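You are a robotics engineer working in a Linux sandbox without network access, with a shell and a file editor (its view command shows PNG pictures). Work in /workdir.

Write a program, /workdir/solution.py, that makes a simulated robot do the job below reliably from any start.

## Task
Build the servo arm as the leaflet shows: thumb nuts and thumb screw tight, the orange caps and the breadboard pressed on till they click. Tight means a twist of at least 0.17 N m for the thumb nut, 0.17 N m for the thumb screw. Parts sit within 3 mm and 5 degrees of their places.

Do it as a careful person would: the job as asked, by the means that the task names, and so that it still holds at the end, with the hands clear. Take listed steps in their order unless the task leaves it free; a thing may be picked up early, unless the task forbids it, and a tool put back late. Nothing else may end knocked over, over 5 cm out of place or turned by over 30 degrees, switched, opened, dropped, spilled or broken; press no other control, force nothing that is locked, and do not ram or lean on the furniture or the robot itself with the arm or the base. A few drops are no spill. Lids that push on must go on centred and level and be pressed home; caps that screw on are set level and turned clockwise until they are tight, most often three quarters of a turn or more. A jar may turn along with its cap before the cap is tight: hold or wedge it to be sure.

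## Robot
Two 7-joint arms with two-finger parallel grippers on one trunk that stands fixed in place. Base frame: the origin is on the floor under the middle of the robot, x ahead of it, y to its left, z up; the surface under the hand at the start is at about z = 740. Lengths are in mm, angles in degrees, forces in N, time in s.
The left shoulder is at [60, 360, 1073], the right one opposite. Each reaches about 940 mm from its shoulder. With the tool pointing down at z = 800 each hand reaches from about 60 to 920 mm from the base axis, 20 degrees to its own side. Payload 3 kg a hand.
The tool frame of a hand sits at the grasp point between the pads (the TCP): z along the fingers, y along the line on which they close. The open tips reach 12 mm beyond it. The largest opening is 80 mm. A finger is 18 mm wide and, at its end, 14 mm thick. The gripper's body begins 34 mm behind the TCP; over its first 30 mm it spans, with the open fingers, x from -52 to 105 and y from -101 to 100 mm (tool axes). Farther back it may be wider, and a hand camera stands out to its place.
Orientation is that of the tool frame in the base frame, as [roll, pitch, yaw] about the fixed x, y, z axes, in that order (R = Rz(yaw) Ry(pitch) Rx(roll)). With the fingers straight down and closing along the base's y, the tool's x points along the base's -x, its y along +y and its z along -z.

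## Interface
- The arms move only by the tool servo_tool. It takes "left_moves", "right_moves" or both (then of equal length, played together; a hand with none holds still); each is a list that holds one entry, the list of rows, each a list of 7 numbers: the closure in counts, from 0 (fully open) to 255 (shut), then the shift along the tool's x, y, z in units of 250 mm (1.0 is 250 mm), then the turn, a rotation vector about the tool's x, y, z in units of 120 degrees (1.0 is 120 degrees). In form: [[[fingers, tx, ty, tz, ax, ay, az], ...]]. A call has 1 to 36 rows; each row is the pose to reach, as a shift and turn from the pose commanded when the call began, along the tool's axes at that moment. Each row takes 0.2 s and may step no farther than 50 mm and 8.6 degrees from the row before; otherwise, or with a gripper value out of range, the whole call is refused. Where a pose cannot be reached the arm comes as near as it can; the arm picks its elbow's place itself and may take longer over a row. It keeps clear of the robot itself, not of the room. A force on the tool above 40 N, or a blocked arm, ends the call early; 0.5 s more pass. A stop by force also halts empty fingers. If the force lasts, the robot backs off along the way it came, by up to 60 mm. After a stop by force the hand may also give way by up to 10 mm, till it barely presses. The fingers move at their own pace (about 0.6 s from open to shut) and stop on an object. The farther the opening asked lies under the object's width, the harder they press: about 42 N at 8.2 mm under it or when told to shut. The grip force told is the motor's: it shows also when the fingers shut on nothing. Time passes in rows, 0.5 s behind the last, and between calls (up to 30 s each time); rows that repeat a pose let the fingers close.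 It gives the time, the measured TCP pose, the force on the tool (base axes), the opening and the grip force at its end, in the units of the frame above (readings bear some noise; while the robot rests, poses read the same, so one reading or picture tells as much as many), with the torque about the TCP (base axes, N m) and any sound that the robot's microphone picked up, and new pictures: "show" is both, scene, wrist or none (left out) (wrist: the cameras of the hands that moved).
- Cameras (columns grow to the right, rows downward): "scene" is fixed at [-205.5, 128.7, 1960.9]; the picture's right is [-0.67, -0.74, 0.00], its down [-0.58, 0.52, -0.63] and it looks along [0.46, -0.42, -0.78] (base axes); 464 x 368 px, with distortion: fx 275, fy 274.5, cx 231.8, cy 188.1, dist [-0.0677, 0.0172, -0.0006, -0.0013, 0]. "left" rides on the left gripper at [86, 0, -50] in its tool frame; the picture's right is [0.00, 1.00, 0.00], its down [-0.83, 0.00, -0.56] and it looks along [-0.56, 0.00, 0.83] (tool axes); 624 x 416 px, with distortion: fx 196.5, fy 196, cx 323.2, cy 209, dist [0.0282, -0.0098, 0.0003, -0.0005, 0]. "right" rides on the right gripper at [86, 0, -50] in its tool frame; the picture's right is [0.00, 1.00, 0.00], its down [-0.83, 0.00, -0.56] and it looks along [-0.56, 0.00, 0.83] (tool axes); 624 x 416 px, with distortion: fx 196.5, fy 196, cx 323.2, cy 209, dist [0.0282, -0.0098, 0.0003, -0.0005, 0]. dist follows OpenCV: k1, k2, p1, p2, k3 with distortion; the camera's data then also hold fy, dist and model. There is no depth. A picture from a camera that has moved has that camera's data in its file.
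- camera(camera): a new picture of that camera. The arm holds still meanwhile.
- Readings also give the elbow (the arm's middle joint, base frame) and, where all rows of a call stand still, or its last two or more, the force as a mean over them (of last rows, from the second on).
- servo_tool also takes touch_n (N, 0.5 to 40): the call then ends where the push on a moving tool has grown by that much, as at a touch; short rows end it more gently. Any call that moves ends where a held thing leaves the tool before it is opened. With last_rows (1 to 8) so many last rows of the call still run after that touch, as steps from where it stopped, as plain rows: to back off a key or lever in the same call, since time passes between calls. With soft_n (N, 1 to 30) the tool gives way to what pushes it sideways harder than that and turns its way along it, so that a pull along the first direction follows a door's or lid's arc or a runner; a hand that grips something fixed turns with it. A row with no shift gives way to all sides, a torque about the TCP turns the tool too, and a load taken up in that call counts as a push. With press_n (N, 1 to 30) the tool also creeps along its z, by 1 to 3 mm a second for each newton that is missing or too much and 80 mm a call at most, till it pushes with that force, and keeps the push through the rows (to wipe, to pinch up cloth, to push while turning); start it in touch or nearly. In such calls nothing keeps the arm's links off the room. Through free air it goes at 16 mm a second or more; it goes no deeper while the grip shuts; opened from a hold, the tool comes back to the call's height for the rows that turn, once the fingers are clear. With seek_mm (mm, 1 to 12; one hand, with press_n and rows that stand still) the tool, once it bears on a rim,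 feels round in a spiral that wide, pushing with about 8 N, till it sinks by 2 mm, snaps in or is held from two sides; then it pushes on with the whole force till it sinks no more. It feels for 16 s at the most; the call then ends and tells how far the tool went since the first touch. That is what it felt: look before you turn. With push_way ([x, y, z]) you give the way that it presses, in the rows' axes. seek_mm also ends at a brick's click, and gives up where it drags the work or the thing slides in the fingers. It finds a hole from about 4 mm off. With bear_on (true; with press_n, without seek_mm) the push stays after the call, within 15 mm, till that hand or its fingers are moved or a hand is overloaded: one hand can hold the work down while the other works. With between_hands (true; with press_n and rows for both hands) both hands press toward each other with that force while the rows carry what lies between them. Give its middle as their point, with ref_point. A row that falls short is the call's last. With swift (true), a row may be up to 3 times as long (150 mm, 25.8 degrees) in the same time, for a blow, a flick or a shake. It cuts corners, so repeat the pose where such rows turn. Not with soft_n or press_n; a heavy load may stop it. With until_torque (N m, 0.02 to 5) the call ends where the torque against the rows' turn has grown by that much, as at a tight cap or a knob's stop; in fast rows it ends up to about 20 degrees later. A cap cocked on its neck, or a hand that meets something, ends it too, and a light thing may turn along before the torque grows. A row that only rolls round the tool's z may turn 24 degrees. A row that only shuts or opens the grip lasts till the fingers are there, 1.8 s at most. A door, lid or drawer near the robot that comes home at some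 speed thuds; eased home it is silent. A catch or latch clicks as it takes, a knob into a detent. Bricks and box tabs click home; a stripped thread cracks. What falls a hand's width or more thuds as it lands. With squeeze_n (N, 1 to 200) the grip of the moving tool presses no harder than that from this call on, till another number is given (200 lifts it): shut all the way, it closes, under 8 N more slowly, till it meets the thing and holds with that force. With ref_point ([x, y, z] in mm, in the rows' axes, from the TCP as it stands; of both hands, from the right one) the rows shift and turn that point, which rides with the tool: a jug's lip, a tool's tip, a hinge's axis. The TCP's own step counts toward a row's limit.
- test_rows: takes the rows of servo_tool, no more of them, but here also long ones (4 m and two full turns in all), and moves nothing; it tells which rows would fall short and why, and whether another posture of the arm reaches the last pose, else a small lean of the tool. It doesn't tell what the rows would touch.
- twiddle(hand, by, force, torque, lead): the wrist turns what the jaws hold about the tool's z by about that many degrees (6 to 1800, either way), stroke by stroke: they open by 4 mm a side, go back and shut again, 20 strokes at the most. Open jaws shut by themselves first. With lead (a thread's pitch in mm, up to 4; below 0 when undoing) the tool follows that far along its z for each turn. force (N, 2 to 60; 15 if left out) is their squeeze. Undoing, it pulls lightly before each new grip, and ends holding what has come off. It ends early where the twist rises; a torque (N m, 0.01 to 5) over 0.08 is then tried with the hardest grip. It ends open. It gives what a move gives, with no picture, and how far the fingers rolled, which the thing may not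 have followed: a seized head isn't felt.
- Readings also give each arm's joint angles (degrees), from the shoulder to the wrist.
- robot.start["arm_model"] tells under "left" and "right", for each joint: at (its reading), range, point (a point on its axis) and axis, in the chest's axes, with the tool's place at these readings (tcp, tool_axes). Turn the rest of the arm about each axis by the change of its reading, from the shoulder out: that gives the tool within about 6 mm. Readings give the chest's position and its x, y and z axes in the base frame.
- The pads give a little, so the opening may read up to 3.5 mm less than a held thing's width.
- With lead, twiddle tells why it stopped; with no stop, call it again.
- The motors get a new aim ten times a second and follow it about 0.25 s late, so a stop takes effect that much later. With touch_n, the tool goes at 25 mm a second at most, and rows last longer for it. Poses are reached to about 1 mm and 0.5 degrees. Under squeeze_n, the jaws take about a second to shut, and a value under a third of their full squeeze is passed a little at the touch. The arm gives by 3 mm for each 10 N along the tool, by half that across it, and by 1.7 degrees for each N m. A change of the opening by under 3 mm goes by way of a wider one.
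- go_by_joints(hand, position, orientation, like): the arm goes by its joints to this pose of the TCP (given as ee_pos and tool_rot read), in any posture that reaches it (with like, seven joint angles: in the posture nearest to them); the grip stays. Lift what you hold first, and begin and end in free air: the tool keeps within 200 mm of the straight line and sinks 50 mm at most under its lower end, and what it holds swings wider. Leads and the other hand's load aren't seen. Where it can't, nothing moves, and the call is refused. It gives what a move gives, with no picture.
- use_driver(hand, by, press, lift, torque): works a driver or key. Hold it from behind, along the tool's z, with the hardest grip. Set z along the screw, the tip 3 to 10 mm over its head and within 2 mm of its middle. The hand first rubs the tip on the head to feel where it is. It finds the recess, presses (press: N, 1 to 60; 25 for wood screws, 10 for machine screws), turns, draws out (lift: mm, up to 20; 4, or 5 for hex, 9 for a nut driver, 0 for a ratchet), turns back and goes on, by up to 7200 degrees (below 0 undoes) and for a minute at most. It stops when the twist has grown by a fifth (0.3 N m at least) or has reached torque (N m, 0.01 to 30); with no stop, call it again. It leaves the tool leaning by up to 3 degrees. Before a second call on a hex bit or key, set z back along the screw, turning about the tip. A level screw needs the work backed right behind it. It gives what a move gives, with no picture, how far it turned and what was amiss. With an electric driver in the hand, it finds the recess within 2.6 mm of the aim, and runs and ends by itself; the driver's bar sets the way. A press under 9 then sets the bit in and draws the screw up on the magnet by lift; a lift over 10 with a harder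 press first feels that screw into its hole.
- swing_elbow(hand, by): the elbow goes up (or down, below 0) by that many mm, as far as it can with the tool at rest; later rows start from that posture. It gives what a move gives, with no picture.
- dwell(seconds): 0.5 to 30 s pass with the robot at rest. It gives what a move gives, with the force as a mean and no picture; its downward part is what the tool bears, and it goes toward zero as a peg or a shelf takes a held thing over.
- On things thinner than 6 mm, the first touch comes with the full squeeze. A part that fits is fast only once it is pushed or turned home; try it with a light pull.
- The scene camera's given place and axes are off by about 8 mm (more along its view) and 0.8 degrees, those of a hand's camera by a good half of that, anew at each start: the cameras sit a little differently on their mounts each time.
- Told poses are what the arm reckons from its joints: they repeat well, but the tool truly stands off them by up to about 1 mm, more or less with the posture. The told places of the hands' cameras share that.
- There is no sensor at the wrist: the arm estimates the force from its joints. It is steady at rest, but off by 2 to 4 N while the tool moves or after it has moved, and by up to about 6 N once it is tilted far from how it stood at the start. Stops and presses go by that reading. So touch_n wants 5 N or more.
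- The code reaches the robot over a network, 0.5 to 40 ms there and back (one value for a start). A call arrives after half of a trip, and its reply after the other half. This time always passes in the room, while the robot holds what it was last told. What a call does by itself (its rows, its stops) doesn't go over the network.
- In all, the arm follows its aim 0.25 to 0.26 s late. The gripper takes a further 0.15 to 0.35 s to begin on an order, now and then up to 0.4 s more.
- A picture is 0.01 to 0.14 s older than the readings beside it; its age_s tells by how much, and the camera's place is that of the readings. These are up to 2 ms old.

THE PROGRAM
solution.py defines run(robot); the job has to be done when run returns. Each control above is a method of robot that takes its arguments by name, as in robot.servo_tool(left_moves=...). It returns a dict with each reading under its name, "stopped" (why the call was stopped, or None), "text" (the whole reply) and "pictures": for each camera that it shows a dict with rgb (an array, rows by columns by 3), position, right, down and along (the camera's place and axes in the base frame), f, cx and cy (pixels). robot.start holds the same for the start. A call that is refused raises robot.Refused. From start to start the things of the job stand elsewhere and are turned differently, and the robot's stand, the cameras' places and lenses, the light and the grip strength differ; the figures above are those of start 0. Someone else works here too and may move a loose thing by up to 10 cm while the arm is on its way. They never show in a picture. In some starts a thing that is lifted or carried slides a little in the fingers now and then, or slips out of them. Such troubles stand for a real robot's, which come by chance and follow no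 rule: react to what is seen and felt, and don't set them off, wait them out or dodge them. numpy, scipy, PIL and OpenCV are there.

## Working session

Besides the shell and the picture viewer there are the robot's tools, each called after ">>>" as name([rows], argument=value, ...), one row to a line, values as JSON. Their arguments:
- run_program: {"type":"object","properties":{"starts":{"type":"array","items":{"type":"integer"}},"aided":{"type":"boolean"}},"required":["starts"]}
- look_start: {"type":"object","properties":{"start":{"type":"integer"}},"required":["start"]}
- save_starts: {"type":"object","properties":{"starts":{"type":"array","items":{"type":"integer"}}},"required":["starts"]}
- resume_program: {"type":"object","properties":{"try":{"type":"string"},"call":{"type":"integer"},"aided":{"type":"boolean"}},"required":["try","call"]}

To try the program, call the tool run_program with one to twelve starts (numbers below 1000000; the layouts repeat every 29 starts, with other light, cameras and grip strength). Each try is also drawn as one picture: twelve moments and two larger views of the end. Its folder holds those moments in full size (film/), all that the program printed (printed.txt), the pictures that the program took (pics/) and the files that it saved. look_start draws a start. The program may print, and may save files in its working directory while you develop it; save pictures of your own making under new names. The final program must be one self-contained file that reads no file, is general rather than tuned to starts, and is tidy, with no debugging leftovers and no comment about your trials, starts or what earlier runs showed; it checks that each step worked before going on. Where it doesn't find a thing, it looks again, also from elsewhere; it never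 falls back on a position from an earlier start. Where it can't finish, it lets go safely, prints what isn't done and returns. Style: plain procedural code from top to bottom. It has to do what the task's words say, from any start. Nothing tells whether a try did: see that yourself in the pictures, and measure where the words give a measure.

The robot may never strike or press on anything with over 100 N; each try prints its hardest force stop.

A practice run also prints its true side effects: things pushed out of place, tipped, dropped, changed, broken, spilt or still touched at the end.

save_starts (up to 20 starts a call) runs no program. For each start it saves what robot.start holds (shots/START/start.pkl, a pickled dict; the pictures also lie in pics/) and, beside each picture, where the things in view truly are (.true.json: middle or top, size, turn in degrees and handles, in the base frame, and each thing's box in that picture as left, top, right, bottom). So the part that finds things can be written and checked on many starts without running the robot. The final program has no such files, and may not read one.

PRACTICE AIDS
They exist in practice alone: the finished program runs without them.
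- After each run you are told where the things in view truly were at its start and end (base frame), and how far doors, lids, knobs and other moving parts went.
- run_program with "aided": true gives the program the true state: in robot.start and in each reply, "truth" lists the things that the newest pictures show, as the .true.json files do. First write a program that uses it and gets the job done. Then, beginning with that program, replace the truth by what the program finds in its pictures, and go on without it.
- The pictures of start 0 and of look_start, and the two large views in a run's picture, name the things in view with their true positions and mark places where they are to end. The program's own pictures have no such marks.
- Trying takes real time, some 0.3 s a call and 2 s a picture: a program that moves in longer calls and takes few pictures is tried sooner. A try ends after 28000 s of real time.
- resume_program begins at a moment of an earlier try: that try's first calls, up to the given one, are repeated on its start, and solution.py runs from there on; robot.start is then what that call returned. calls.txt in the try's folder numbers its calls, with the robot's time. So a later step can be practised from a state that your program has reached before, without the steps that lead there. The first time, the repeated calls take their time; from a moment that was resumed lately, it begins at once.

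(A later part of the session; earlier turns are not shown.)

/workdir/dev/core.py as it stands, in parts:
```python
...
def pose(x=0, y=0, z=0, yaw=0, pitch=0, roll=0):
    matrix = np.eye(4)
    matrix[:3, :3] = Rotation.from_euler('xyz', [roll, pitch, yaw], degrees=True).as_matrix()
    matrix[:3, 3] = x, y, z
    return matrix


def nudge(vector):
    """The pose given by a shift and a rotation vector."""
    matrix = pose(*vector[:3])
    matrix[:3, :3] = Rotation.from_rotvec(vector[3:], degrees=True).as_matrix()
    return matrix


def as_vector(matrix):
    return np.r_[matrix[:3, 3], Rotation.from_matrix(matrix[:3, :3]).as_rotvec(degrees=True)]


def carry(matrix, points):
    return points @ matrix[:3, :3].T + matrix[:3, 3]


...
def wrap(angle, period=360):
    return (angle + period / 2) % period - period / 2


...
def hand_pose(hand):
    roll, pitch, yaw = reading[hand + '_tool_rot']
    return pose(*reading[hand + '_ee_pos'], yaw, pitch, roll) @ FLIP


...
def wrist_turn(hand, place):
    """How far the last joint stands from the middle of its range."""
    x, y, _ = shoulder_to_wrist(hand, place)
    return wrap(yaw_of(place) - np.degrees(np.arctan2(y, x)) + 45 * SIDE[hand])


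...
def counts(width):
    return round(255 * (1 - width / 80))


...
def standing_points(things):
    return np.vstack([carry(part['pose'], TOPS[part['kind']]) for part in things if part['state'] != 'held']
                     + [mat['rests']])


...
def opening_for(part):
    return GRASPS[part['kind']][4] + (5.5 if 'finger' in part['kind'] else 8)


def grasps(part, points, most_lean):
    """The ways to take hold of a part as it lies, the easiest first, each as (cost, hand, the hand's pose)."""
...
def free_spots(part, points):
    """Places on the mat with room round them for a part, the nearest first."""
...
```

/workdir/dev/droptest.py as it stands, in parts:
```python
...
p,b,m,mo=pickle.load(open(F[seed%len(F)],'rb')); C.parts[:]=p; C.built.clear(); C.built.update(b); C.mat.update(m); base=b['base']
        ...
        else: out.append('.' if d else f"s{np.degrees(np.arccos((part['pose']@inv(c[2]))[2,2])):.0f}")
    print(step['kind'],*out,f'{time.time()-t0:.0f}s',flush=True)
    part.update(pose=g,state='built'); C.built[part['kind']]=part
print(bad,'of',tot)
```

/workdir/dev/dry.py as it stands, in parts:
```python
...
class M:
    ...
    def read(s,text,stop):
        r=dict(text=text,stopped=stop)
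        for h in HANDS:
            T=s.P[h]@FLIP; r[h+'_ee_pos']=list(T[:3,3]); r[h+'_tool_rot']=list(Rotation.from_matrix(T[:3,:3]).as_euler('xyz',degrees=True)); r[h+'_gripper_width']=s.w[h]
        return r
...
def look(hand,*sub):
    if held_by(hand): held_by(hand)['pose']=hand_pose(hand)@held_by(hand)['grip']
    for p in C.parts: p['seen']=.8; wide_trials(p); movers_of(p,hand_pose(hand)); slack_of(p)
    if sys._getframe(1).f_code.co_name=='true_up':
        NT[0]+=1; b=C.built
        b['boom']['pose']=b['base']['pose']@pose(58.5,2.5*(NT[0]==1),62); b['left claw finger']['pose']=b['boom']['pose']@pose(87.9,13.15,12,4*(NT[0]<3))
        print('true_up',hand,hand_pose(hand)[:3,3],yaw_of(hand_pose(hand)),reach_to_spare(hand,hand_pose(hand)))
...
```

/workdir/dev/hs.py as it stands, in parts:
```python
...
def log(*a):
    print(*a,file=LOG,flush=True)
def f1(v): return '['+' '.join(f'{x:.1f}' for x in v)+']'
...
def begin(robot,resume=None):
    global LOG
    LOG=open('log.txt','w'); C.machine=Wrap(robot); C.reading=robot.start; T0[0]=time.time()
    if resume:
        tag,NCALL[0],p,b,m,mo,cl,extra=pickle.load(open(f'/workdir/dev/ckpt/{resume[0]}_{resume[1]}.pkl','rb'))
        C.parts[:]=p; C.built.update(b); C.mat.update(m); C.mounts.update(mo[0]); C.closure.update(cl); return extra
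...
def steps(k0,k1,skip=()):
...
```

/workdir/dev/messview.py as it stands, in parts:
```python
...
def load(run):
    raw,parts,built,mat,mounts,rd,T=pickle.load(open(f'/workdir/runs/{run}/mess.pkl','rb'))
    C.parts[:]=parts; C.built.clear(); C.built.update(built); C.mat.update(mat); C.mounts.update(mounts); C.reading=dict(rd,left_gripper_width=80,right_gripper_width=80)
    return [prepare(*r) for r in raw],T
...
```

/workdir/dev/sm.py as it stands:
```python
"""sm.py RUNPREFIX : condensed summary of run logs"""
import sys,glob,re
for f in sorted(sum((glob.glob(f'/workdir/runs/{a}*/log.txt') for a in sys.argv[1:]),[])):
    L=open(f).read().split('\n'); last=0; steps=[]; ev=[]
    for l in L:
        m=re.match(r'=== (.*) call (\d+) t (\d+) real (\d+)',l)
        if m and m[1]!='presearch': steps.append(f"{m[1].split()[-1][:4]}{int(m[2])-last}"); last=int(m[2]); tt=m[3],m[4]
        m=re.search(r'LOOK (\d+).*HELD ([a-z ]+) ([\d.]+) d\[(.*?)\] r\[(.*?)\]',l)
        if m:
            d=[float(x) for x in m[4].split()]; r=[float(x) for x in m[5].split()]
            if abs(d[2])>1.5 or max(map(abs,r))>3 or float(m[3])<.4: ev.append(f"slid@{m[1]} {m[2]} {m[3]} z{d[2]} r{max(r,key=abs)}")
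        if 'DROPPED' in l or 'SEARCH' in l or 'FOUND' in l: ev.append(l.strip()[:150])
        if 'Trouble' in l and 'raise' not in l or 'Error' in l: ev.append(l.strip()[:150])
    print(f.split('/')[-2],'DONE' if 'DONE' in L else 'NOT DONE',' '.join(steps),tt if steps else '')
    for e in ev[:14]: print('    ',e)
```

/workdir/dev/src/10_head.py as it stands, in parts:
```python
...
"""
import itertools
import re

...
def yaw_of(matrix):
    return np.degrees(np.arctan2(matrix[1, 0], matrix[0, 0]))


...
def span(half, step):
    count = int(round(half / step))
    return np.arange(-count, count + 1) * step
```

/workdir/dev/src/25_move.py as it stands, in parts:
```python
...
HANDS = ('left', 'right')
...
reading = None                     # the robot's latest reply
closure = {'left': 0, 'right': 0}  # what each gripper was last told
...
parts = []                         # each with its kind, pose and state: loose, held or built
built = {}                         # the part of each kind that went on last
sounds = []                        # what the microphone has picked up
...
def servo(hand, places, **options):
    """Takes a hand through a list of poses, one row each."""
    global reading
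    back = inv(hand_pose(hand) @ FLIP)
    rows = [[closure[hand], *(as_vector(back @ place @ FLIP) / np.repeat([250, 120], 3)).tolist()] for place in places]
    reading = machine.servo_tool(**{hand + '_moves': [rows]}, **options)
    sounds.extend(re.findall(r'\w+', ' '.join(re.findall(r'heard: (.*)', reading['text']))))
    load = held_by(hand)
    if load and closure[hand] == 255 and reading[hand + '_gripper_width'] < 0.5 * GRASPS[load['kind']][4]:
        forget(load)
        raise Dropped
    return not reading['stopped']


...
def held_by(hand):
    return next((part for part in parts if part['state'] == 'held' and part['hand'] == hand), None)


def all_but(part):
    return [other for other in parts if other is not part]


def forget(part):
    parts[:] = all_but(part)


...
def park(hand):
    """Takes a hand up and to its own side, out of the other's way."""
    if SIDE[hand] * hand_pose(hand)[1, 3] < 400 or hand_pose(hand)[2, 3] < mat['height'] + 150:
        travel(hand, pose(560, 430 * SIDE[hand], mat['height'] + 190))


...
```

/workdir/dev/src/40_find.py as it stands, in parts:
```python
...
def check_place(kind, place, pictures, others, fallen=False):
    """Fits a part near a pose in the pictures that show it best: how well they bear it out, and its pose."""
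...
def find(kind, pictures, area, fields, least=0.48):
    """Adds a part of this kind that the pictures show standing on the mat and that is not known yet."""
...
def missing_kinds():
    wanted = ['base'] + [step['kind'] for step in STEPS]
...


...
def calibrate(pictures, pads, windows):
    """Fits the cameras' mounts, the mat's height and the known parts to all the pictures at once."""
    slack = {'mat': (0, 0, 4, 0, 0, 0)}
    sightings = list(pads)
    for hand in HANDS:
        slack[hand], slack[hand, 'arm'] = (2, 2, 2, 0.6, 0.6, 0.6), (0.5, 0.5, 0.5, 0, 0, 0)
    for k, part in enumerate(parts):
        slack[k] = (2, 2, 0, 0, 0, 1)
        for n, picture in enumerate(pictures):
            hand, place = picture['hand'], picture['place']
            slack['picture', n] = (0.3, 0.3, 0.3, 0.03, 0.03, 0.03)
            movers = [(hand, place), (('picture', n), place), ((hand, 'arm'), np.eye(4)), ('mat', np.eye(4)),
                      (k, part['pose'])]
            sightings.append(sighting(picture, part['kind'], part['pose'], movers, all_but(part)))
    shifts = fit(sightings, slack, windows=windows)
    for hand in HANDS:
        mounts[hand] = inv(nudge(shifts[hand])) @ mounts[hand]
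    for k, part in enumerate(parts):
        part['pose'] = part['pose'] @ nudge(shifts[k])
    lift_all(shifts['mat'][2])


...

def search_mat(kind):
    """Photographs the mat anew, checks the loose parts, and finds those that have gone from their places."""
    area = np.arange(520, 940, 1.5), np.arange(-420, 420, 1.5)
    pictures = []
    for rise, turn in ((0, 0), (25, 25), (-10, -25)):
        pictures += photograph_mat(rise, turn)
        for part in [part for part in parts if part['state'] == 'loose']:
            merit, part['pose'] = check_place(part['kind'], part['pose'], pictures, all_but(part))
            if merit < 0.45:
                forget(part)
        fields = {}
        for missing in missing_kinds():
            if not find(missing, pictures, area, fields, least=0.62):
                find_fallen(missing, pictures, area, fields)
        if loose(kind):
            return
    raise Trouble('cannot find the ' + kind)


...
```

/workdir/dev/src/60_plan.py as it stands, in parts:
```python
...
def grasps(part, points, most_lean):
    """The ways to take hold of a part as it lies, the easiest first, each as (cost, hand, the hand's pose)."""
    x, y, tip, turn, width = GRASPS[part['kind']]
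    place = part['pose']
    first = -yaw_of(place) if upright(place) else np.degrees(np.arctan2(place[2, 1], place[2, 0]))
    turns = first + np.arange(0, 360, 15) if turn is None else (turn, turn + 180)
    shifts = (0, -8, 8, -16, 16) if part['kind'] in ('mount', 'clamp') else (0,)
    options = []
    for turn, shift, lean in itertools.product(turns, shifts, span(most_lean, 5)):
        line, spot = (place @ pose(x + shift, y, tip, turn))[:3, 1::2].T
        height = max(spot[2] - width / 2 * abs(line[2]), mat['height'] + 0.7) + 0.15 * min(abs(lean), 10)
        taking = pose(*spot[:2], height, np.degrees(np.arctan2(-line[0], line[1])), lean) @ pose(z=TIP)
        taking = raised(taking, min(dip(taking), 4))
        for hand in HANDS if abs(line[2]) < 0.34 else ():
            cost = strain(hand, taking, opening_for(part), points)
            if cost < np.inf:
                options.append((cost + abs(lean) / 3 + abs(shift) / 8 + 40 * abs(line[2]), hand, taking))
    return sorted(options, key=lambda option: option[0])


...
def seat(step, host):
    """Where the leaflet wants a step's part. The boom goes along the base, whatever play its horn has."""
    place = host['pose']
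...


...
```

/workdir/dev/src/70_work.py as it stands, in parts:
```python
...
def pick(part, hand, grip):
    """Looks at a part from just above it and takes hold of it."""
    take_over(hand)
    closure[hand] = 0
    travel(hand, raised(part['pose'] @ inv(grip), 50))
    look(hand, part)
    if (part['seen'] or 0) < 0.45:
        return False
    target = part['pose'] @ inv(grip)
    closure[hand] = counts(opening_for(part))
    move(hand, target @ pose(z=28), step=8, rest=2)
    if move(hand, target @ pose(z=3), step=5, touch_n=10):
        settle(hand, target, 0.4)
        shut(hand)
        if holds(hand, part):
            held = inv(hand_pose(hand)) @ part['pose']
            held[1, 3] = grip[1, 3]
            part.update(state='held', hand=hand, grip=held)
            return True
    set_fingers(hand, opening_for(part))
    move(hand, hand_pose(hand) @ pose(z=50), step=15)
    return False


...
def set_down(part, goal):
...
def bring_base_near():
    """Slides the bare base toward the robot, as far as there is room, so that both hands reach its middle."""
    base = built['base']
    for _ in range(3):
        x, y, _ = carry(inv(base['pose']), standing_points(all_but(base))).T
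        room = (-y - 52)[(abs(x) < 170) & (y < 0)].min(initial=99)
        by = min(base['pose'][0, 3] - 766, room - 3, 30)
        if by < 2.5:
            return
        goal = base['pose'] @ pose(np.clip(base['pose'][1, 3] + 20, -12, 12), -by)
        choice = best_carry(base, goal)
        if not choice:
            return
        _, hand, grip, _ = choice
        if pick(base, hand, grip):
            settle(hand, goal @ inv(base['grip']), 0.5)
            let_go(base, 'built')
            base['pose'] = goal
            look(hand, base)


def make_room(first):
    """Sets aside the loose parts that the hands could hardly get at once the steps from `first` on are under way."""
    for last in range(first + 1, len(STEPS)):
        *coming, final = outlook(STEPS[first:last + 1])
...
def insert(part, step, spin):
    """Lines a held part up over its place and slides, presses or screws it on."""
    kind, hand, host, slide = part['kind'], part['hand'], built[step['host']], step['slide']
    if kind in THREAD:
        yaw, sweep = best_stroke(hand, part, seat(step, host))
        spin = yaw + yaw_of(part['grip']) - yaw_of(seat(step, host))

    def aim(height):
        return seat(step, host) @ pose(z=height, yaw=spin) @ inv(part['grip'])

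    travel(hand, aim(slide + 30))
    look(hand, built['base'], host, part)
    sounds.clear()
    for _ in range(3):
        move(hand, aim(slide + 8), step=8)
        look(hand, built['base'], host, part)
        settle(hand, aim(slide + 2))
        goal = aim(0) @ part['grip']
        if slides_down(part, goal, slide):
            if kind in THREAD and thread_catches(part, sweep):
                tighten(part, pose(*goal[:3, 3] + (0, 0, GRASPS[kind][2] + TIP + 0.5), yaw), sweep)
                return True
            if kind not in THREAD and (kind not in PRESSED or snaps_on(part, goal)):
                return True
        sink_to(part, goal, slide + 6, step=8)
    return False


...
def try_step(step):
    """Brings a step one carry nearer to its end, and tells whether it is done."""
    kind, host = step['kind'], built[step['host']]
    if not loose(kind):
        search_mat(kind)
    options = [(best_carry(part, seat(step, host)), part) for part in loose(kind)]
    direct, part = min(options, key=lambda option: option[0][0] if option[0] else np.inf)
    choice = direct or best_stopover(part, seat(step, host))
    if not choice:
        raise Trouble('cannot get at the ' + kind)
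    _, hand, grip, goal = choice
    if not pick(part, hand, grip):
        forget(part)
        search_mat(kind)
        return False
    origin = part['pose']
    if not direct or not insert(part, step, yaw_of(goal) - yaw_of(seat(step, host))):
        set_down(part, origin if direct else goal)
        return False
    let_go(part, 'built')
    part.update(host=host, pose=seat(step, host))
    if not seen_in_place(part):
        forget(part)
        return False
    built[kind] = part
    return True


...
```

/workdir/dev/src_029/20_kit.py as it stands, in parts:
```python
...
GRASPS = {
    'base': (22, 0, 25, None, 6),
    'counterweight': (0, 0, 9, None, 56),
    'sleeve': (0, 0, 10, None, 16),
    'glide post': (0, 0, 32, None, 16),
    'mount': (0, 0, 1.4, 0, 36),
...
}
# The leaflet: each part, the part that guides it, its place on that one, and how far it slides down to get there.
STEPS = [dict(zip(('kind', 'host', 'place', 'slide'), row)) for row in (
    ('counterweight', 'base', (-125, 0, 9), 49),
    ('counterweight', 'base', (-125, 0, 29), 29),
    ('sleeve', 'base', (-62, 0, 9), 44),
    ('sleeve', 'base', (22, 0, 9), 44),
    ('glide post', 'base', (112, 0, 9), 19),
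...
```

```bash
cd /workdir; python3 - <<'E'
import re
def sub(f,a,b,n=1):
    s=open(f).read(); assert s.count(a)>=1,(f,a); open(f,'w').write(s.replace(a,b) if n==0 else s.replace(a,b,n))
K='dev/src/20_kit.py'; M='dev/src/25_move.py'; F='dev/src/40_find.py'; P='dev/src/60_plan.py'; W='dev/src/70_work.py'; R='dev/src/80_run.py'
sub(K,'''# The leaflet: each part''','''# How far along a part the fingers may shift from there, when it lies close to something.
LEEWAY = {'mount': 16, 'clamp': 16, 'boom': 48, 'pan servo': 16, 'claw servo': 8, 'cover': 8, 'breadboard': 16}
# The leaflet: each part''')
sub(P,'''    shifts = (0, -8, 8, -16, 16) if part['kind'] in ('mount', 'clamp') else (0,)
''','''    shifts = span(LEEWAY.get(part['kind'], 0), 8) if most_lean > 10 or part['kind'] in ('mount', 'clamp') else [0]
''')
sub(M,'''    if load and closure[hand] == 255 and reading[hand + '_gripper_width'] < 0.5 * GRASPS[load['kind']][4]:
        forget(load)
        raise Dropped
''','''    if load and load is not built['base'] and closure[hand] == 255:
        if reading[hand + '_gripper_width'] < 0.5 * GRASPS[load['kind']][4]:
            forget(load)
            raise Dropped
''')
sub(F,'''def search_mat(kind):''','''def follow_base(pictures, area, fields):
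    """Finds the base again, with all that is built on it, if it has gone from its place."""
    base = built['base']
    if check_place('base', base['pose'], pictures, all_but(base))[0] > 0.45:
        return
    assembly = [part for part in parts if part['state'] == 'built']
    parts[:] = [part for part in parts if part['state'] != 'built']
    shift = parts.pop()['pose'] @ inv(base['pose']) if find('base', pictures, area, fields, 0.35) else np.eye(4)
    for part in assembly:
        part['pose'] = shift @ part['pose']
    parts.extend(assembly)


def search_mat(kind):''')
sub(F,'''        fields = {}
        for missing in missing_kinds():
''','''        fields = {}
        follow_base(pictures, area, fields)
        for missing in missing_kinds():
''')
sub(W,'''            look(hand, base)


def make_room''','''            look(hand, base)
        if (base['seen'] or 0) < 0.45:
            search_mat(STEPS[0]['kind'])


def make_room''')
sub(W,"part.update(state='held', hand=hand, grip=held)","part.update(state='held', hand=hand, grip=held, origin=part['pose'])")
sub(W,'''    look(hand, built['base'], host, part)
    sounds.clear()
''','''    look(hand, built['base'], host, part)
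    if (built['base']['seen'] or 1) < 0.25:
        return False
    sounds.clear()
''')
sub(W,'''    origin = part['pose']
    if not direct or not insert(part, step, yaw_of(goal) - yaw_of(seat(step, host))):
        set_down(part, origin if direct else goal)
        return False
''','''    if not direct:
        set_down(part, goal)
        return False
    if not insert(part, step, yaw_of(goal) - yaw_of(seat(step, host))):
        set_down(part, part['origin'])
        search_mat(kind)
        return False
''')
sub(R,'''    for hand in HANDS:
        park(hand)''','''    for hand in HANDS:
        if held_by(hand):
            with contextlib.suppress(Dropped):
                set_down(held_by(hand), held_by(hand)['origin'])
        park(hand)''')
sub('dev/src/10_head.py','import itertools\n','import contextlib\nimport itertools\n')
E
bash dev/mk.sh; python3 dev/dry.py | tail -2; cat dev/dv.py; timeout 300 python3 dev/droptest.py 0 8 | grep -E "X|of"
```

```text
The servo arm is built.
486 calls
import sys; sys.path.insert(0,'/workdir/dev')
import core as C, numpy as np, cv2, pickle
from core import *
np.set_printoptions(precision=2,suppress=True,linewidth=200)
FLIP=np.diag([-1.,1,-1,1])
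def load_survey(s,run='009'):
    S=pickle.load(open(f'/workdir/runs/{run}_start{s}/shots.pkl','rb')); C.reading={'left_gripper_width':80,'right_gripper_width':80}; C.mounts={}; P=[]; T={}
    for p in S:
        H=np.eye(4); H[:3,:3]=p['R']; H[:3,3]=p['tcp']; H=H@FLIP
        cam=np.eye(4); cam[:3,:3]=np.array([p['right'],p['down'],p['along']]).T; cam[:3,3]=p['position']
        C.mounts.setdefault(p['cam'],inv(H)@cam); q=prepare(p,p['cam'],H); q['tag']=p['tag']; P.append(q)
        for t in p['truth'] or []: T[(t['name'],round(t['centre'][0]/20),round(t['centre'][1]/20))]=t
    return P,list(T.values())
def overlay(pic,sights,shifts,s=3,crop=None,gain=1.0):
    im=cv2.resize(np.clip(255*(pic['image']/255*gain)**0.75,0,255).astype(np.uint8),None,fx=s,fy=s,interpolation=cv2.INTER_CUBIC)
    for seen in sights:
        if seen['picture'] is not pic or len(seen['points'])<5: continue
        _,px,n,_=outline_in_picture(seen,shifts); d,st=nearest_edges(pic,px,n,1.5)
        for p,dd,ss in zip(px,d,st): cv2.circle(im,(int((p.real+.5)*s),int((p.imag+.5)*s)),1,(0,255,0) if abs(dd)<.8 and ss>4 else (255,0,0),-1)
    if crop: x0,y0,x1,y1=crop; im=im[y0*s:y1*s,x0*s:x1*s]
    return im[::-1,::-1]
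def save(n,im): cv2.imwrite('/workdir/view/'+n,np.ascontiguousarray(im[:,:,::-1]))
pan servo s10 . . . X(723,103,9) . X(722,97,9) . 1s
thumb nut X(741,70,9) . . . s20 . . . 2s
thumb nut . s10 s10 . . . X(691,63,0) . 1s
boom X(674,-49,8) X(668,-39,8) X(655,-42,8) X(667,-51,8) . . X(670,-69,8) X(650,-42,8) 2s
claw servo . X(723,-130,9) s25 s35 X(703,-138,0) s20 s45 X(652,-168,0) 2s
right claw finger . . . . . . . X(730,-158,9) 0s
cover s35 . X(735,-227,0) s35 s40 X(728,-209,0) X(716,-255,0) X(727,-243,0) 1s
18 of 160
```

```bash
cd /workdir; cat > /tmp/t.py <<'E'
import sys; sys.argv=['',0,0]
src=open('/workdir/dev/droptest.py').read().replace("    part.update(pose=g,state='built')","    if step['kind']=='boom': break\n    part.update(pose=g,state='built')").replace("print(step['kind'],","(step['kind'],").replace("*out,f'{time.time()-t0:.0f}s',flush=True)",")")
exec(src)
print(o[:3,3],yaw_of(o), cv2.boundingRect(C.mat['kit']))
for xy in ((674,-49),(668,-39),(650,-42)):
    part['pose']=pose(*xy,o[2,3],yaw_of(o)); pts=standing_points(all_but(part))
    print(len(grasps(part,pts,10)),len(grasps(part,pts,50)),len(list(free_spots(part,pts))))
import matplotlib; matplotlib.use('Agg'); import matplotlib.pyplot as plt
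plt.figure(figsize=(13,6)); plt.scatter(-pts[:,1],pts[:,0],c=pts[:,2],s=3); q=carry(o,TOPS['boom']); plt.plot(-q[:,1],q[:,0],'r.',ms=1); k=C.mat['kit'][:,0]; plt.plot(-k[:,1],k[:,0]); plt.axis('equal'); plt.savefig('/workdir/view/m.png',dpi=80)
E
python3 /tmp/t.py 2>&1 | tail -6
```

```text
0 44 4
Traceback (most recent call last):
  File "/tmp/t.py", line 8, in <module>
    import matplotlib; matplotlib.use('Agg'); import matplotlib.pyplot as plt
    ^^^^^^^^^^^^^^^^^
ModuleNotFoundError: No module named 'matplotlib'
```

```bash
cd /workdir; python3 - <<'E'
s=open('/tmp/t.py').read(); s=s[:s.index('import matplotlib')]+'''
im=np.full((450,900,3),255,np.uint8); px=lambda p:(int(450-p[1]),int(980-p[0]))
for q in pts: cv2.circle(im,px(q),1,(int(min(255,(q[2]-749)*4)),80,200-int(min(200,(q[2]-749)*4))),-1)
for q in carry(o,TOPS['boom']): cv2.circle(im,px(q),1,(0,200,0),-1)
cv2.polylines(im,[np.array([px(q) for q in C.mat['kit'][:,0]])],True,(0,0,0))
for pl in free_spots(part,pts): cv2.circle(im,px(pl[:3,3]),3,(255,0,255),-1)
cv2.imwrite('/workdir/view/m.png',im)
'''
open('/tmp/t.py','w').write(s)
E
python3 /tmp/t.py 2>&1 | tail -4
```

```text
[619.64 -43.41 756.99] -89.99496421990122 (591, -321, 285, 608)
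0 2 4
0 0 4
0 44 4
```

View /workdir/view/m.png

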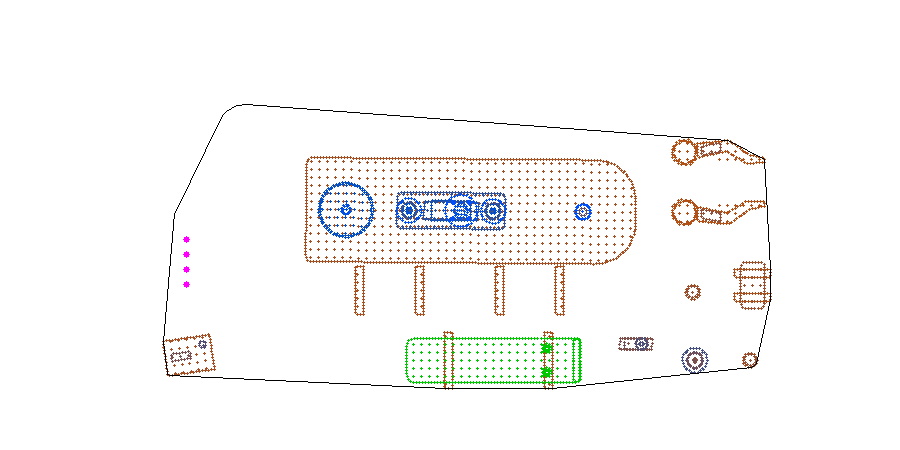

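```bash
cd /workdir; cat >> dev/hs.py <<'E'

INJ={}
_move=C.move
def move(hand,target,*a,**k):
    ld=held_by(hand); s=hand_pose(hand)
    if ld and K[0] in INJ and ld['kind']==STEPS[K[0]]['kind'] and sys._getframe(1).f_code.co_name=='travel' and norm(target[:2,3]-s[:2,3])>40:
        f=INJ.pop(K[0]); mid=pose(*(s[:3,3]*(1-f)+target[:3,3]*f),yaw_of(s)+f*(wrist_turn(hand,target)-wrist_turn(hand,s)+wrap(yaw_of(target)-yaw_of(s)-wrist_turn(hand,target)+wrist_turn(hand,s))))@pose(yaw=-yaw_of(s))@nudge(np.r_[0,0,0,as_vector(s)[3:]])
        _move(hand,mid,*a,**k); log('  INJECT',ld['kind'],f1(mid[:3,3]))
        C.closure[hand]=counts(opening_for(ld)); _move(hand,hand_pose(hand)@pose(2,0,0),rest=2); C.closure[hand]=255; _move(hand,hand_pose(hand),rest=4)
    return _move(hand,target,*a,**k)
C.move=move
def inject(plan):
    s=int(os.getcwd().split('start')[-1]); INJ.update(plan.get(s,{}))
E
cat > solution.py <<'E'
import sys
sys.path.insert(0,'/workdir/dev')
from hs import *
def run(robot):
    inject({26:{2:.5,6:.35,9:.5,14:.5,17:.5}, 28:{1:.6,5:.5,10:.6,12:.4,19:.5}, 9:{4:.5,7:.5,8:.6,13:.3,15:.6,16:.2}})
    begin(robot); steps(-2,20)
E
cp -r dev/src dev/src_031
```

```text
(no output)
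```

>>> run_program(starts=[26,28,9,13,19,20], aided=true)

```text
start 26: the program ran to its end; ended at 719 s after 425 calls; force stops 0; side effects: ak post is still touched; picture: runs/031_start26/film.png
truly, at the start (base frame, mm): fibreboard arm base middle [790.0, -25.0, 778.0], turned -90.0 degrees; counterweight middle [762.0, 201.0, 759.0], turned -90.0 degrees; spacer sleeve middle [620.0, 197.0, 761.0], turned -90.0 degrees; counterweight middle [848.0, 205.0, 759.0], turned -90.0 degrees; spacer sleeve middle [688.0, 250.0, 761.0], turned -90.0 degrees; black servo mount middle [690.0, 60.0, 759.0], turned -90.0 degrees; pan servo middle [689.0, 175.0, 771.0], turned -98.0 degrees; silver servo clamp middle [690.0, -80.0, 761.0], turned -90.0 degrees; glide post middle [765.0, 267.0, 775.0], turned -90.0 degrees; servo horn middle [620.0, -183.0, 757.0], turned -70.0 degrees; arm boom middle [620.0, -44.0, 772.0], turned -90.0 degrees; claw servo middle [687.0, -185.0, 764.0], turned -80.0 degrees; left claw finger middle [828.0, -269.0, 756.0], turned -90.0 degrees; right claw finger middle [768.0, -269.0, 756.0], turned -90.0 degrees; claw cover middle [695.0, -303.0, 759.0], turned -90.0 degrees; thumb nut middle [618.0, 90.0, 756.0], turned -90.0 degrees
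truly, at the end (base frame, mm): fibreboard arm base middle [785.0, -27.0, 778.0], turned -87.0 degrees; counterweight middle [778.0, 97.0, 768.0], turned -86.0 degrees; spacer sleeve middle [691.0, 132.0, 757.0], turned -180.0 degrees; counterweight middle [778.0, 98.0, 788.0], turned -101.0 degrees; spacer sleeve middle [782.0, 35.0, 770.0], turned -102.0 degrees; black servo mount middle [691.0, 59.0, 759.0], turned -90.0 degrees; pan servo middle [690.0, 174.0, 771.0], turned -98.0 degrees; silver servo clamp middle [691.0, -81.0, 761.0], turned -90.0 degrees; glide post middle [708.0, 273.0, 831.0], turned 10.0 degrees; servo horn middle [621.0, -184.0, 757.0], turned -70.0 degrees; arm boom middle [621.0, -45.0, 772.0], turned -90.0 degrees; claw servo middle [688.0, -185.0, 764.0], turned -80.0 degrees; left claw finger middle [829.0, -270.0, 756.0], turned -90.0 degrees; right claw finger middle [768.0, -270.0, 756.0], turned -90.0 degrees; claw cover middle [696.0, -304.0, 759.0], turned -90.0 degrees; thumb nut middle [619.0, 89.0, 756.0], turned -90.0 degrees
Traceback (most recent call last):
  File "/workdir/dev/hs.py", line 101, in steps
    K[0]=k; C.carry_out(STEPS[k]); ckpt(STEPS[k]['kind'],k=k+1); rel()
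            ~~~~~~~~~~~^^^^^^^^^^
  File "/workdir/dev/core.py", line 1337, in carry_out
    if try_step(step):
       ~~~~~~~~^^^^^^
  File "/workdir/dev/core.py", line 1317, in try_step
    set_down(part, goal)
    ~~~~~~~~^^^^^^^^^^^^
  File "/workdir/dev/core.py", line 1120, in set_down
    move(hand, raised(giving, dip(giving)), step=3, rest=1, touch_n=8)
    ~~~~^^^^^^^^^^^^^^^^^^^^^^^^^^^^^^^^^^^^^^^^^^^^^^^^^^^^^^^^^^^^^^
  File "/workdir/dev/hs.py", line 116, in move
    return _move(hand,target,*a,**k)
  File "/workdir/dev/core.py", line 347, in move
    return all(servo(hand, places[k:k + 20], **options) for k in range(0, len(places), 20))
  File "/workdir/dev/core.py", line 347, in <genexpr>
    return all(servo(hand, places[k:k + 20], **options) for k in range(0, len(places), 20))
               ~~~~~^^^^^^^^^^^^^^^^^^^^^^^^^^^^^^^^^^^
  File "/workdir/dev/hs.py", line 23, in servo
    try: ok=_servo(hand,places,**o)
            ~~~~~~^^^^^^^^^^^^^^^^^
  File "/workdir/dev/core.py", line 325, in servo
    reading = machine.servo_tool(**{hand + '_moves': [rows]}, **options)
  File "/workdir/dev/hs.py", line 14, in g
    NCALL[0]+=1; r=f(**k); LAST[0]=r
                   ~^^^^^
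Refused: row 1 steps farther than a row can; nothing moved

start 28: the program ran to its end; ended at 930 s after 541 calls; force stops 0; side effects: none; picture: runs/031_start28/film.png
truly, at the start (base frame, mm): fibreboard arm base middle [790.0, -25.0, 778.0], turned -90.0 degrees; counterweight middle [762.0, 201.0, 759.0], turned -90.0 degrees; spacer sleeve middle [620.0, 197.0, 761.0], turned -90.0 degrees; counterweight middle [848.0, 205.0, 759.0], turned -90.0 degrees; spacer sleeve middle [688.0, 250.0, 761.0], turned -90.0 degrees; black servo mount middle [690.0, 60.0, 759.0], turned -90.0 degrees; pan servo middle [689.0, 175.0, 771.0], turned -98.0 degrees; silver servo clamp middle [690.0, -80.0, 761.0], turned -90.0 degrees; glide post middle [765.0, 267.0, 775.0], turned -90.0 degrees; servo horn middle [620.0, -183.0, 757.0], turned -70.0 degrees; arm boom middle [620.0, -44.0, 772.0], turned -90.0 degrees; claw servo middle [687.0, -185.0, 764.0], turned -80.0 degrees; left claw finger middle [828.0, -270.0, 756.0], turned -90.0 degrees; right claw finger middle [767.0, -270.0, 756.0], turned -90.0 degrees; claw cover middle [695.0, -303.0, 759.0], turned -90.0 degrees; thumb nut middle [618.0, 90.0, 756.0], turned -90.0 degrees
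truly, at the end (base frame, mm): fibreboard arm base middle [768.0, -20.0, 778.0], turned -91.0 degrees; counterweight middle [769.0, 105.0, 768.0], turned -91.0 degrees; spacer sleeve middle [769.0, 42.0, 770.0], turned -107.0 degrees; counterweight middle [769.0, 104.0, 788.0], turned -70.0 degrees; spacer sleeve middle [768.0, -43.0, 770.0], turned -107.0 degrees; black servo mount middle [769.0, -1.0, 784.0], turned -90.0 degrees; pan servo middle [768.0, -1.0, 783.0], turned -90.0 degrees; silver servo clamp middle [769.0, -1.0, 791.0], turned -90.0 degrees; glide post middle [767.0, -132.0, 784.0], turned -106.0 degrees; servo horn middle [680.0, -79.0, 757.0], turned -119.0 degrees; arm boom middle [620.0, -44.0, 772.0], turned -90.0 degrees; claw servo middle [687.0, -185.0, 764.0], turned -80.0 degrees; left claw finger middle [828.0, -270.0, 756.0], turned -90.0 degrees; right claw finger middle [767.0, -270.0, 756.0], turned -90.0 degrees; claw cover middle [695.0, -303.0, 759.0], turned -90.0 degrees; thumb nut middle [769.0, 42.0, 801.0], turned -3.0 degrees
Traceback (most recent call last):
  File "/workdir/dev/hs.py", line 101, in steps
    K[0]=k; C.carry_out(STEPS[k]); ckpt(STEPS[k]['kind'],k=k+1); rel()
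            ~~~~~~~~~~~^^^^^^^^^^
  File "/workdir/dev/core.py", line 1337, in carry_out
    if try_step(step):
       ~~~~~~~~^^^^^^
  File "/workdir/dev/core.py", line 1310, in try_step
    raise Trouble('cannot get at the ' + kind)
core.Trouble: cannot get at the horn

start 9: the program ran to its end; ended at 591 s after 379 calls; force stops 0; side effects: none; picture: runs/031_start9/film.png
truly, at the start (base frame, mm): fibreboard arm base middle [790.0, -25.0, 778.0], turned -90.0 degrees; counterweight middle [762.0, 201.0, 759.0], turned -90.0 degrees; spacer sleeve middle [620.0, 197.0, 761.0], turned -90.0 degrees; counterweight middle [848.0, 205.0, 759.0], turned -90.0 degrees; spacer sleeve middle [688.0, 250.0, 761.0], turned -90.0 degrees; black servo mount middle [690.0, 60.0, 759.0], turned -90.0 degrees; pan servo middle [689.0, 175.0, 771.0], turned -98.0 degrees; silver servo clamp middle [690.0, -80.0, 761.0], turned -90.0 degrees; glide post middle [765.0, 267.0, 775.0], turned -90.0 degrees; servo horn middle [620.0, -183.0, 757.0], turned -70.0 degrees; arm boom middle [620.0, -44.0, 772.0], turned -90.0 degrees; claw servo middle [687.0, -185.0, 764.0], turned -80.0 degrees; left claw finger middle [828.0, -270.0, 756.0], turned -90.0 degrees; right claw finger middle [767.0, -270.0, 756.0], turned -90.0 degrees; claw cover middle [695.0, -303.0, 759.0], turned -90.0 degrees; thumb nut middle [618.0, 90.0, 756.0], turned -90.0 degrees
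truly, at the end (base frame, mm): fibreboard arm base middle [770.0, -20.0, 778.0], turned -91.0 degrees; counterweight middle [773.0, 105.0, 768.0], turned -90.0 degrees; spacer sleeve middle [771.0, 42.0, 770.0], turned -108.0 degrees; counterweight middle [773.0, 104.0, 788.0], turned -105.0 degrees; spacer sleeve middle [769.0, -43.0, 770.0], turned -105.0 degrees; black servo mount middle [770.0, 0.0, 784.0], turned -92.0 degrees; pan servo middle [770.0, -1.0, 783.0], turned -92.0 degrees; silver servo clamp middle [730.0, -38.0, 762.0], turned -90.0 degrees; glide post middle [768.0, -132.0, 784.0], turned -89.0 degrees; servo horn middle [620.0, -183.0, 757.0], turned -70.0 degrees; arm boom middle [620.0, -44.0, 772.0], turned -90.0 degrees; claw servo middle [687.0, -185.0, 764.0], turned -80.0 degrees; left claw finger middle [828.0, -270.0, 756.0], turned -90.0 degrees; right claw finger middle [767.0, -270.0, 756.0], turned -90.0 degrees; claw cover middle [695.0, -303.0, 759.0], turned -90.0 degrees; thumb nut middle [618.0, 90.0, 756.0], turned -90.0 degrees
Traceback (most recent call last):
  File "/workdir/dev/hs.py", line 101, in steps
    K[0]=k; C.carry_out(STEPS[k]); ckpt(STEPS[k]['kind'],k=k+1); rel()
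            ~~~~~~~~~~~^^^^^^^^^^
  File "/workdir/dev/core.py", line 1337, in carry_out
    if try_step(step):
       ~~~~~~~~^^^^^^
  File "/workdir/dev/core.py", line 1310, in try_step
    raise Trouble('cannot get at the ' + kind)
core.Trouble: cannot get at the clamp

start 13: the program ran to its end; ended at 1068 s after 675 calls; force stops 0; side effects: none; picture: runs/031_start13/film.png
truly, at the start (base frame, mm): fibreboard arm base middle [790.0, -25.0, 778.0], turned -90.0 degrees; counterweight middle [762.0, 201.0, 759.0], turned -90.0 degrees; spacer sleeve middle [620.0, 197.0, 761.0], turned -90.0 degrees; counterweight middle [848.0, 205.0, 759.0], turned -90.0 degrees; spacer sleeve middle [688.0, 250.0, 761.0], turned -90.0 degrees; black servo mount middle [690.0, 60.0, 759.0], turned -90.0 degrees; pan servo middle [689.0, 175.0, 771.0], turned -98.0 degrees; silver servo clamp middle [690.0, -80.0, 761.0], turned -90.0 degrees; glide post middle [765.0, 267.0, 775.0], turned -90.0 degrees; servo horn middle [620.0, -183.0, 757.0], turned -70.0 degrees; arm boom middle [620.0, -44.0, 772.0], turned -90.0 degrees; claw servo middle [687.0, -185.0, 764.0], turned -80.0 degrees; left claw finger middle [828.0, -270.0, 756.0], turned -90.0 degrees; right claw finger middle [767.0, -270.0, 756.0], turned -90.0 degrees; claw cover middle [695.0, -303.0, 759.0], turned -90.0 degrees; thumb nut middle [618.0, 90.0, 756.0], turned -90.0 degrees
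truly, at the end (base frame, mm): fibreboard arm base middle [770.0, -20.0, 778.0], turned -92.0 degrees; counterweight middle [774.0, 104.0, 768.0], turned -91.0 degrees; spacer sleeve middle [771.0, 42.0, 770.0], turned -109.0 degrees; counterweight middle [773.0, 104.0, 788.0], turned -105.0 degrees; spacer sleeve middle [769.0, -42.0, 770.0], turned -106.0 degrees; black servo mount middle [770.0, 1.0, 784.0], turned -92.0 degrees; pan servo middle [770.0, 0.0, 783.0], turned -91.0 degrees; silver servo clamp middle [770.0, 0.0, 791.0], turned -92.0 degrees; glide post middle [767.0, -132.0, 784.0], turned -119.0 degrees; servo horn middle [770.0, -10.0, 807.0], turned -91.0 degrees; arm boom middle [769.0, -79.0, 826.0], turned -91.0 degrees; claw servo middle [762.0, -110.0, 815.0], turned -92.0 degrees; left claw finger middle [778.0, -167.0, 830.0], turned -92.0 degrees; right claw finger middle [753.0, -166.0, 830.0], turned -92.0 degrees; claw cover middle [767.0, -132.0, 831.0], turned -91.0 degrees; thumb nut middle [772.0, 42.0, 801.0], turned 8.0 degrees

start 19: the program ran to its end; ended at 1102 s after 681 calls; force stops 0; side effects: none; picture: runs/031_start19/film.png
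truly, at the start (base frame, mm): fibreboard arm base middle [790.0, -25.0, 778.0], turned -90.0 degrees; counterweight middle [762.0, 201.0, 759.0], turned -90.0 degrees; spacer sleeve middle [620.0, 197.0, 761.0], turned -90.0 degrees; counterweight middle [848.0, 205.0, 759.0], turned -90.0 degrees; spacer sleeve middle [688.0, 250.0, 761.0], turned -90.0 degrees; black servo mount middle [690.0, 60.0, 759.0], turned -90.0 degrees; pan servo middle [689.0, 175.0, 771.0], turned -98.0 degrees; silver servo clamp middle [690.0, -80.0, 761.0], turned -90.0 degrees; glide post middle [765.0, 267.0, 775.0], turned -90.0 degrees; servo horn middle [620.0, -183.0, 757.0], turned -70.0 degrees; arm boom middle [620.0, -44.0, 772.0], turned -90.0 degrees; claw servo middle [687.0, -185.0, 764.0], turned -80.0 degrees; left claw finger middle [828.0, -270.0, 756.0], turned -90.0 degrees; right claw finger middle [767.0, -270.0, 756.0], turned -90.0 degrees; claw cover middle [695.0, -303.0, 759.0], turned -90.0 degrees; thumb nut middle [618.0, 90.0, 756.0], turned -90.0 degrees
truly, at the end (base frame, mm): fibreboard arm base middle [769.0, -21.0, 778.0], turned -91.0 degrees; counterweight middle [769.0, 104.0, 768.0], turned -90.0 degrees; spacer sleeve middle [770.0, 41.0, 770.0], turned -108.0 degrees; counterweight middle [769.0, 104.0, 788.0], turned -105.0 degrees; spacer sleeve middle [769.0, -43.0, 770.0], turned -105.0 degrees; black servo mount middle [769.0, -1.0, 784.0], turned -91.0 degrees; pan servo middle [770.0, -1.0, 783.0], turned -92.0 degrees; silver servo clamp middle [770.0, -1.0, 791.0], turned -91.0 degrees; glide post middle [767.0, -133.0, 784.0], turned -93.0 degrees; servo horn middle [769.0, -11.0, 807.0], turned -93.0 degrees; arm boom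 middle [769.0, -80.0, 826.0], turned -90.0 degrees; claw servo middle [762.0, -110.0, 815.0], turned -91.0 degrees; left claw finger middle [780.0, -167.0, 830.0], turned -92.0 degrees; right claw finger middle [756.0, -167.0, 830.0], turned -90.0 degrees; claw cover middle [768.0, -133.0, 831.0], turned -90.0 degrees; thumb nut middle [770.0, 41.0, 801.0], turned -5.0 degrees

start 20: the program ran to its end; ended at 1209 s after 747 calls; force stops 0; side effects: none; picture: runs/031_start20/film.png
truly, at the start (base frame, mm): fibreboard arm base middle [790.0, -25.0, 778.0], turned -90.0 degrees; counterweight middle [762.0, 201.0, 759.0], turned -90.0 degrees; spacer sleeve middle [620.0, 197.0, 761.0], turned -90.0 degrees; counterweight middle [848.0, 205.0, 759.0], turned -90.0 degrees; spacer sleeve middle [688.0, 250.0, 761.0], turned -90.0 degrees; black servo mount middle [690.0, 60.0, 759.0], turned -90.0 degrees; pan servo middle [689.0, 175.0, 771.0], turned -98.0 degrees; silver servo clamp middle [690.0, -80.0, 761.0], turned -90.0 degrees; glide post middle [765.0, 267.0, 775.0], turned -90.0 degrees; servo horn middle [620.0, -183.0, 757.0], turned -70.0 degrees; arm boom middle [620.0, -44.0, 772.0], turned -90.0 degrees; claw servo middle [687.0, -185.0, 764.0], turned -80.0 degrees; left claw finger middle [828.0, -269.0, 756.0], turned -90.0 degrees; right claw finger middle [768.0, -269.0, 756.0], turned -90.0 degrees; claw cover middle [695.0, -303.0, 759.0], turned -90.0 degrees; thumb nut middle [618.0, 90.0, 756.0], turned -90.0 degrees
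truly, at the end (base frame, mm): fibreboard arm base middle [770.0, -19.0, 778.0], turned -92.0 degrees; counterweight middle [773.0, 106.0, 768.0], turned -93.0 degrees; spacer sleeve middle [772.0, 43.0, 770.0], turned -108.0 degrees; counterweight middle [773.0, 106.0, 788.0], turned -105.0 degrees; spacer sleeve middle [770.0, -41.0, 770.0], turned -106.0 degrees; black servo mount middle [771.0, 1.0, 784.0], turned -92.0 degrees; pan servo middle [771.0, 2.0, 783.0], turned -93.0 degrees; silver servo clamp middle [771.0, 1.0, 791.0], turned -92.0 degrees; glide post middle [767.0, -131.0, 784.0], turned -109.0 degrees; servo horn middle [770.0, -8.0, 807.0], turned -93.0 degrees; arm boom middle [769.0, -77.0, 826.0], turned -91.0 degrees; claw servo middle [762.0, -108.0, 815.0], turned -91.0 degrees; left claw finger middle [779.0, -165.0, 830.0], turned -93.0 degrees; right claw finger middle [755.0, -164.0, 830.0], turned -91.0 degrees; claw cover middle [767.0, -130.0, 831.0], turned -92.0 degrees; thumb nut middle [772.0, 43.0, 801.0], turned 1.0 degrees
```

```bash
cd /workdir; python3 dev/sm.py 031; grep -hE "INJECT" runs/031*/log.txt
```

```text
031_start13 DONE surv28 base15 coun26 coun21 slee19 slee21 post40 moun24 serv23 clam45 nut57 nut72 horn23 boom43 scre53 serv24 fing22 fing20 cove19 cap22 cap22 brea29 ('1053', '1893')
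     slid@608 cap 0.39 z-0.0 r0.0
     slid@629 cap 0.31 z-0.0 r0.0
031_start19 DONE surv28 base14 coun28 coun30 slee26 slee26 post46 moun21 serv21 clam25 nut47 nut66 horn24 boom38 scre56 serv19 fing18 fing21 cove26 cap24 cap22 brea21 ('1047', '1836')
     slid@230 pan servo 0.39 z0.0 r0.0
031_start20 DONE surv28 base11 coun25 coun25 slee22 slee20 post78 moun24 serv20 clam45 nut53 nut97 horn19 boom38 scre53 serv23 fing22 fing22 cove19 cap22 cap24 brea28 ('1163', '2116')
     slid@52 counterweight 0.70 z-5.0 r0.3
     slid@164 glide post 0.72 z2.1 r0.3
     slid@310 thumb nut 0.82 z-2.5 r0.2
     SEARCH thumb nut 356 missing ['thumb nut']
     FOUND [('thumb nut', '[600.3 79.6 748.7]', 0, ['T-thumb[-171.7 37.6 -45.3]0'])] missing []
031_start26 NOT DONE surv28 base10 coun24 coun24 slee61 ('261', '428')
     DROPPED sleeve 97 hand at [696.0 117.6 854.6] rows 5 to [696.0 117.6 854.6] t 160.2
     SEARCH sleeve 97 missing ['sleeve']
     FOUND [('sleeve', '[688.4 250.2 749.1]', 0, ['T-sleev[0.4 0.2 0.2]0'])] missing []
     SEARCH sleeve 151 missing ['sleeve']
     FOUND [('sleeve', '[765.4 267.2 777.9]', 0, ['T-sleev[75.4 134.2 32.9]0 tilt90'])] missing []
     slid@190 sleeve 0.34 z-0.0 r-0.0
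     slid@192 sleeve 0.27 z-0.0 r0.0
     slid@245 sleeve 0.20 z0.0 r0.0
     slid@292 sleeve 0.23 z-0.0 r-0.0
     slid@338 sleeve 0.25 z-0.0 r0.0
     SEARCH sleeve 342 missing []
     FOUND [('glide post', '[781.5 251.2 757.2]', -132, ['T-glide[-0.0 1.1 -0.0]0 tilt90']), ('sleeve', '[761.8 271.2 757.5]', -72, ['T-sleev[62.4 147.8 0.
     DROPPED sleeve 381 hand at [745.4 277.0 868.8] rows 18 to [688.4 260.0 868.8] t 624.0
     SEARCH sleeve 381 missing ['sleeve']
031_start28 NOT DONE surv28 base12 coun25 coun128 slee21 slee23 post40 moun60 serv22 clam21 nut51 nut71 ('871', '1319')
     DROPPED counterweight 80 hand at [800.9 145.3 858.6] rows 5 to [800.9 145.3 858.7] t 138.0
     SEARCH counterweight 80 missing ['counterweight']
     FOUND [('counterweight', '[768.7 105.7 758.4]', 0, ['T-count[-0.3 -0.3 0.9]0'])] missing []
     SEARCH counterweight 129 missing ['counterweight']
     FOUND [('counterweight', '[804.3 151.3 756.7]', 146, ['T-count[0.3 0.1 0.8]0 tilt16'])] missing []
     DROPPED mount 291 hand at [729.8 28.8 846.9] rows 5 to [729.8 28.8 847.0] t 503.3
     SEARCH mount 291 missing ['mount']
     FOUND [('mount', '[730.4 28.9 757.1]', 90, ['T-mount[0.4 -0.1 -0.4]-0'])] missing []
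     DROPPED horn 513 hand at [710.3 -78.1 851.4] rows 5 to [710.3 -78.1 851.4] t 888.8
     SEARCH horn 513 missing ['horn']
     FOUND [('horn', '[680.0 -79.2 747.2]', -10, ['T-horn[0.0 -0.2 -1.3]19 tilt180'])] missing []
     core.Trouble: cannot get at the horn
031_start9 NOT DONE surv28 base17 coun58 coun60 slee18 slee21 post88 moun24 serv23 ('524', '673')
     DROPPED counterweight 56 hand at [765.0 163.6 857.6] rows 4 to [772.0 104.3 857.7] t 110.7
     SEARCH counterweight 56 missing ['counterweight']
     FOUND [('counterweight', '[762.0 199.5 749.1]', 0, ['T-count[-1.0 -0.5 0.6]0'])] missing []
     DROPPED counterweight 112 hand at [845.7 204.9 858.7] rows 5 to [846.1 204.7 858.0] t 191.9
     SEARCH counterweight 112 missing ['counterweight']
     FOUND [('counterweight', '[847.1 204.6 749.1]', 0, ['T-count[-0.9 -0.4 0.6]0'])] missing []
     DROPPED glide post 217 hand at [708.8 232.7 864.0] rows 5 to [708.9 232.7 864.0] t 349.3
     SEARCH glide post 217 missing ['glide post']
     FOUND [('glide post', '[709.2 231.5 748.9]', 0, ['T-glide[-0.8 -0.5 0.4]0'])] missing []
     slid@277 glide post 0.73 z1.9 r0.3
     DROPPED clamp 351 hand at [730.3 -39.9 847.5] rows 5 to [730.3 -39.9 847.5] t 547.1
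     SEARCH clamp 351 missing ['clamp']
     FOUND [('clamp', '[730.0 -38.4 757.7]', 90, ['T-clamp[-0.0 -0.4 -0.3]-0'])] missing []
     core.Trouble: cannot get at the clamp
  INJECT sleeve [695.7 119.2 853.5]
  INJECT counterweight [799.4 146.2 858.9]
  INJECT mount [729.9 30.9 845.8]
  INJECT horn [709.6 -79.8 851.1]
  INJECT glide post [707.8 234.7 864.6]
  INJECT clamp [730.5 -41.5 847.9]
```

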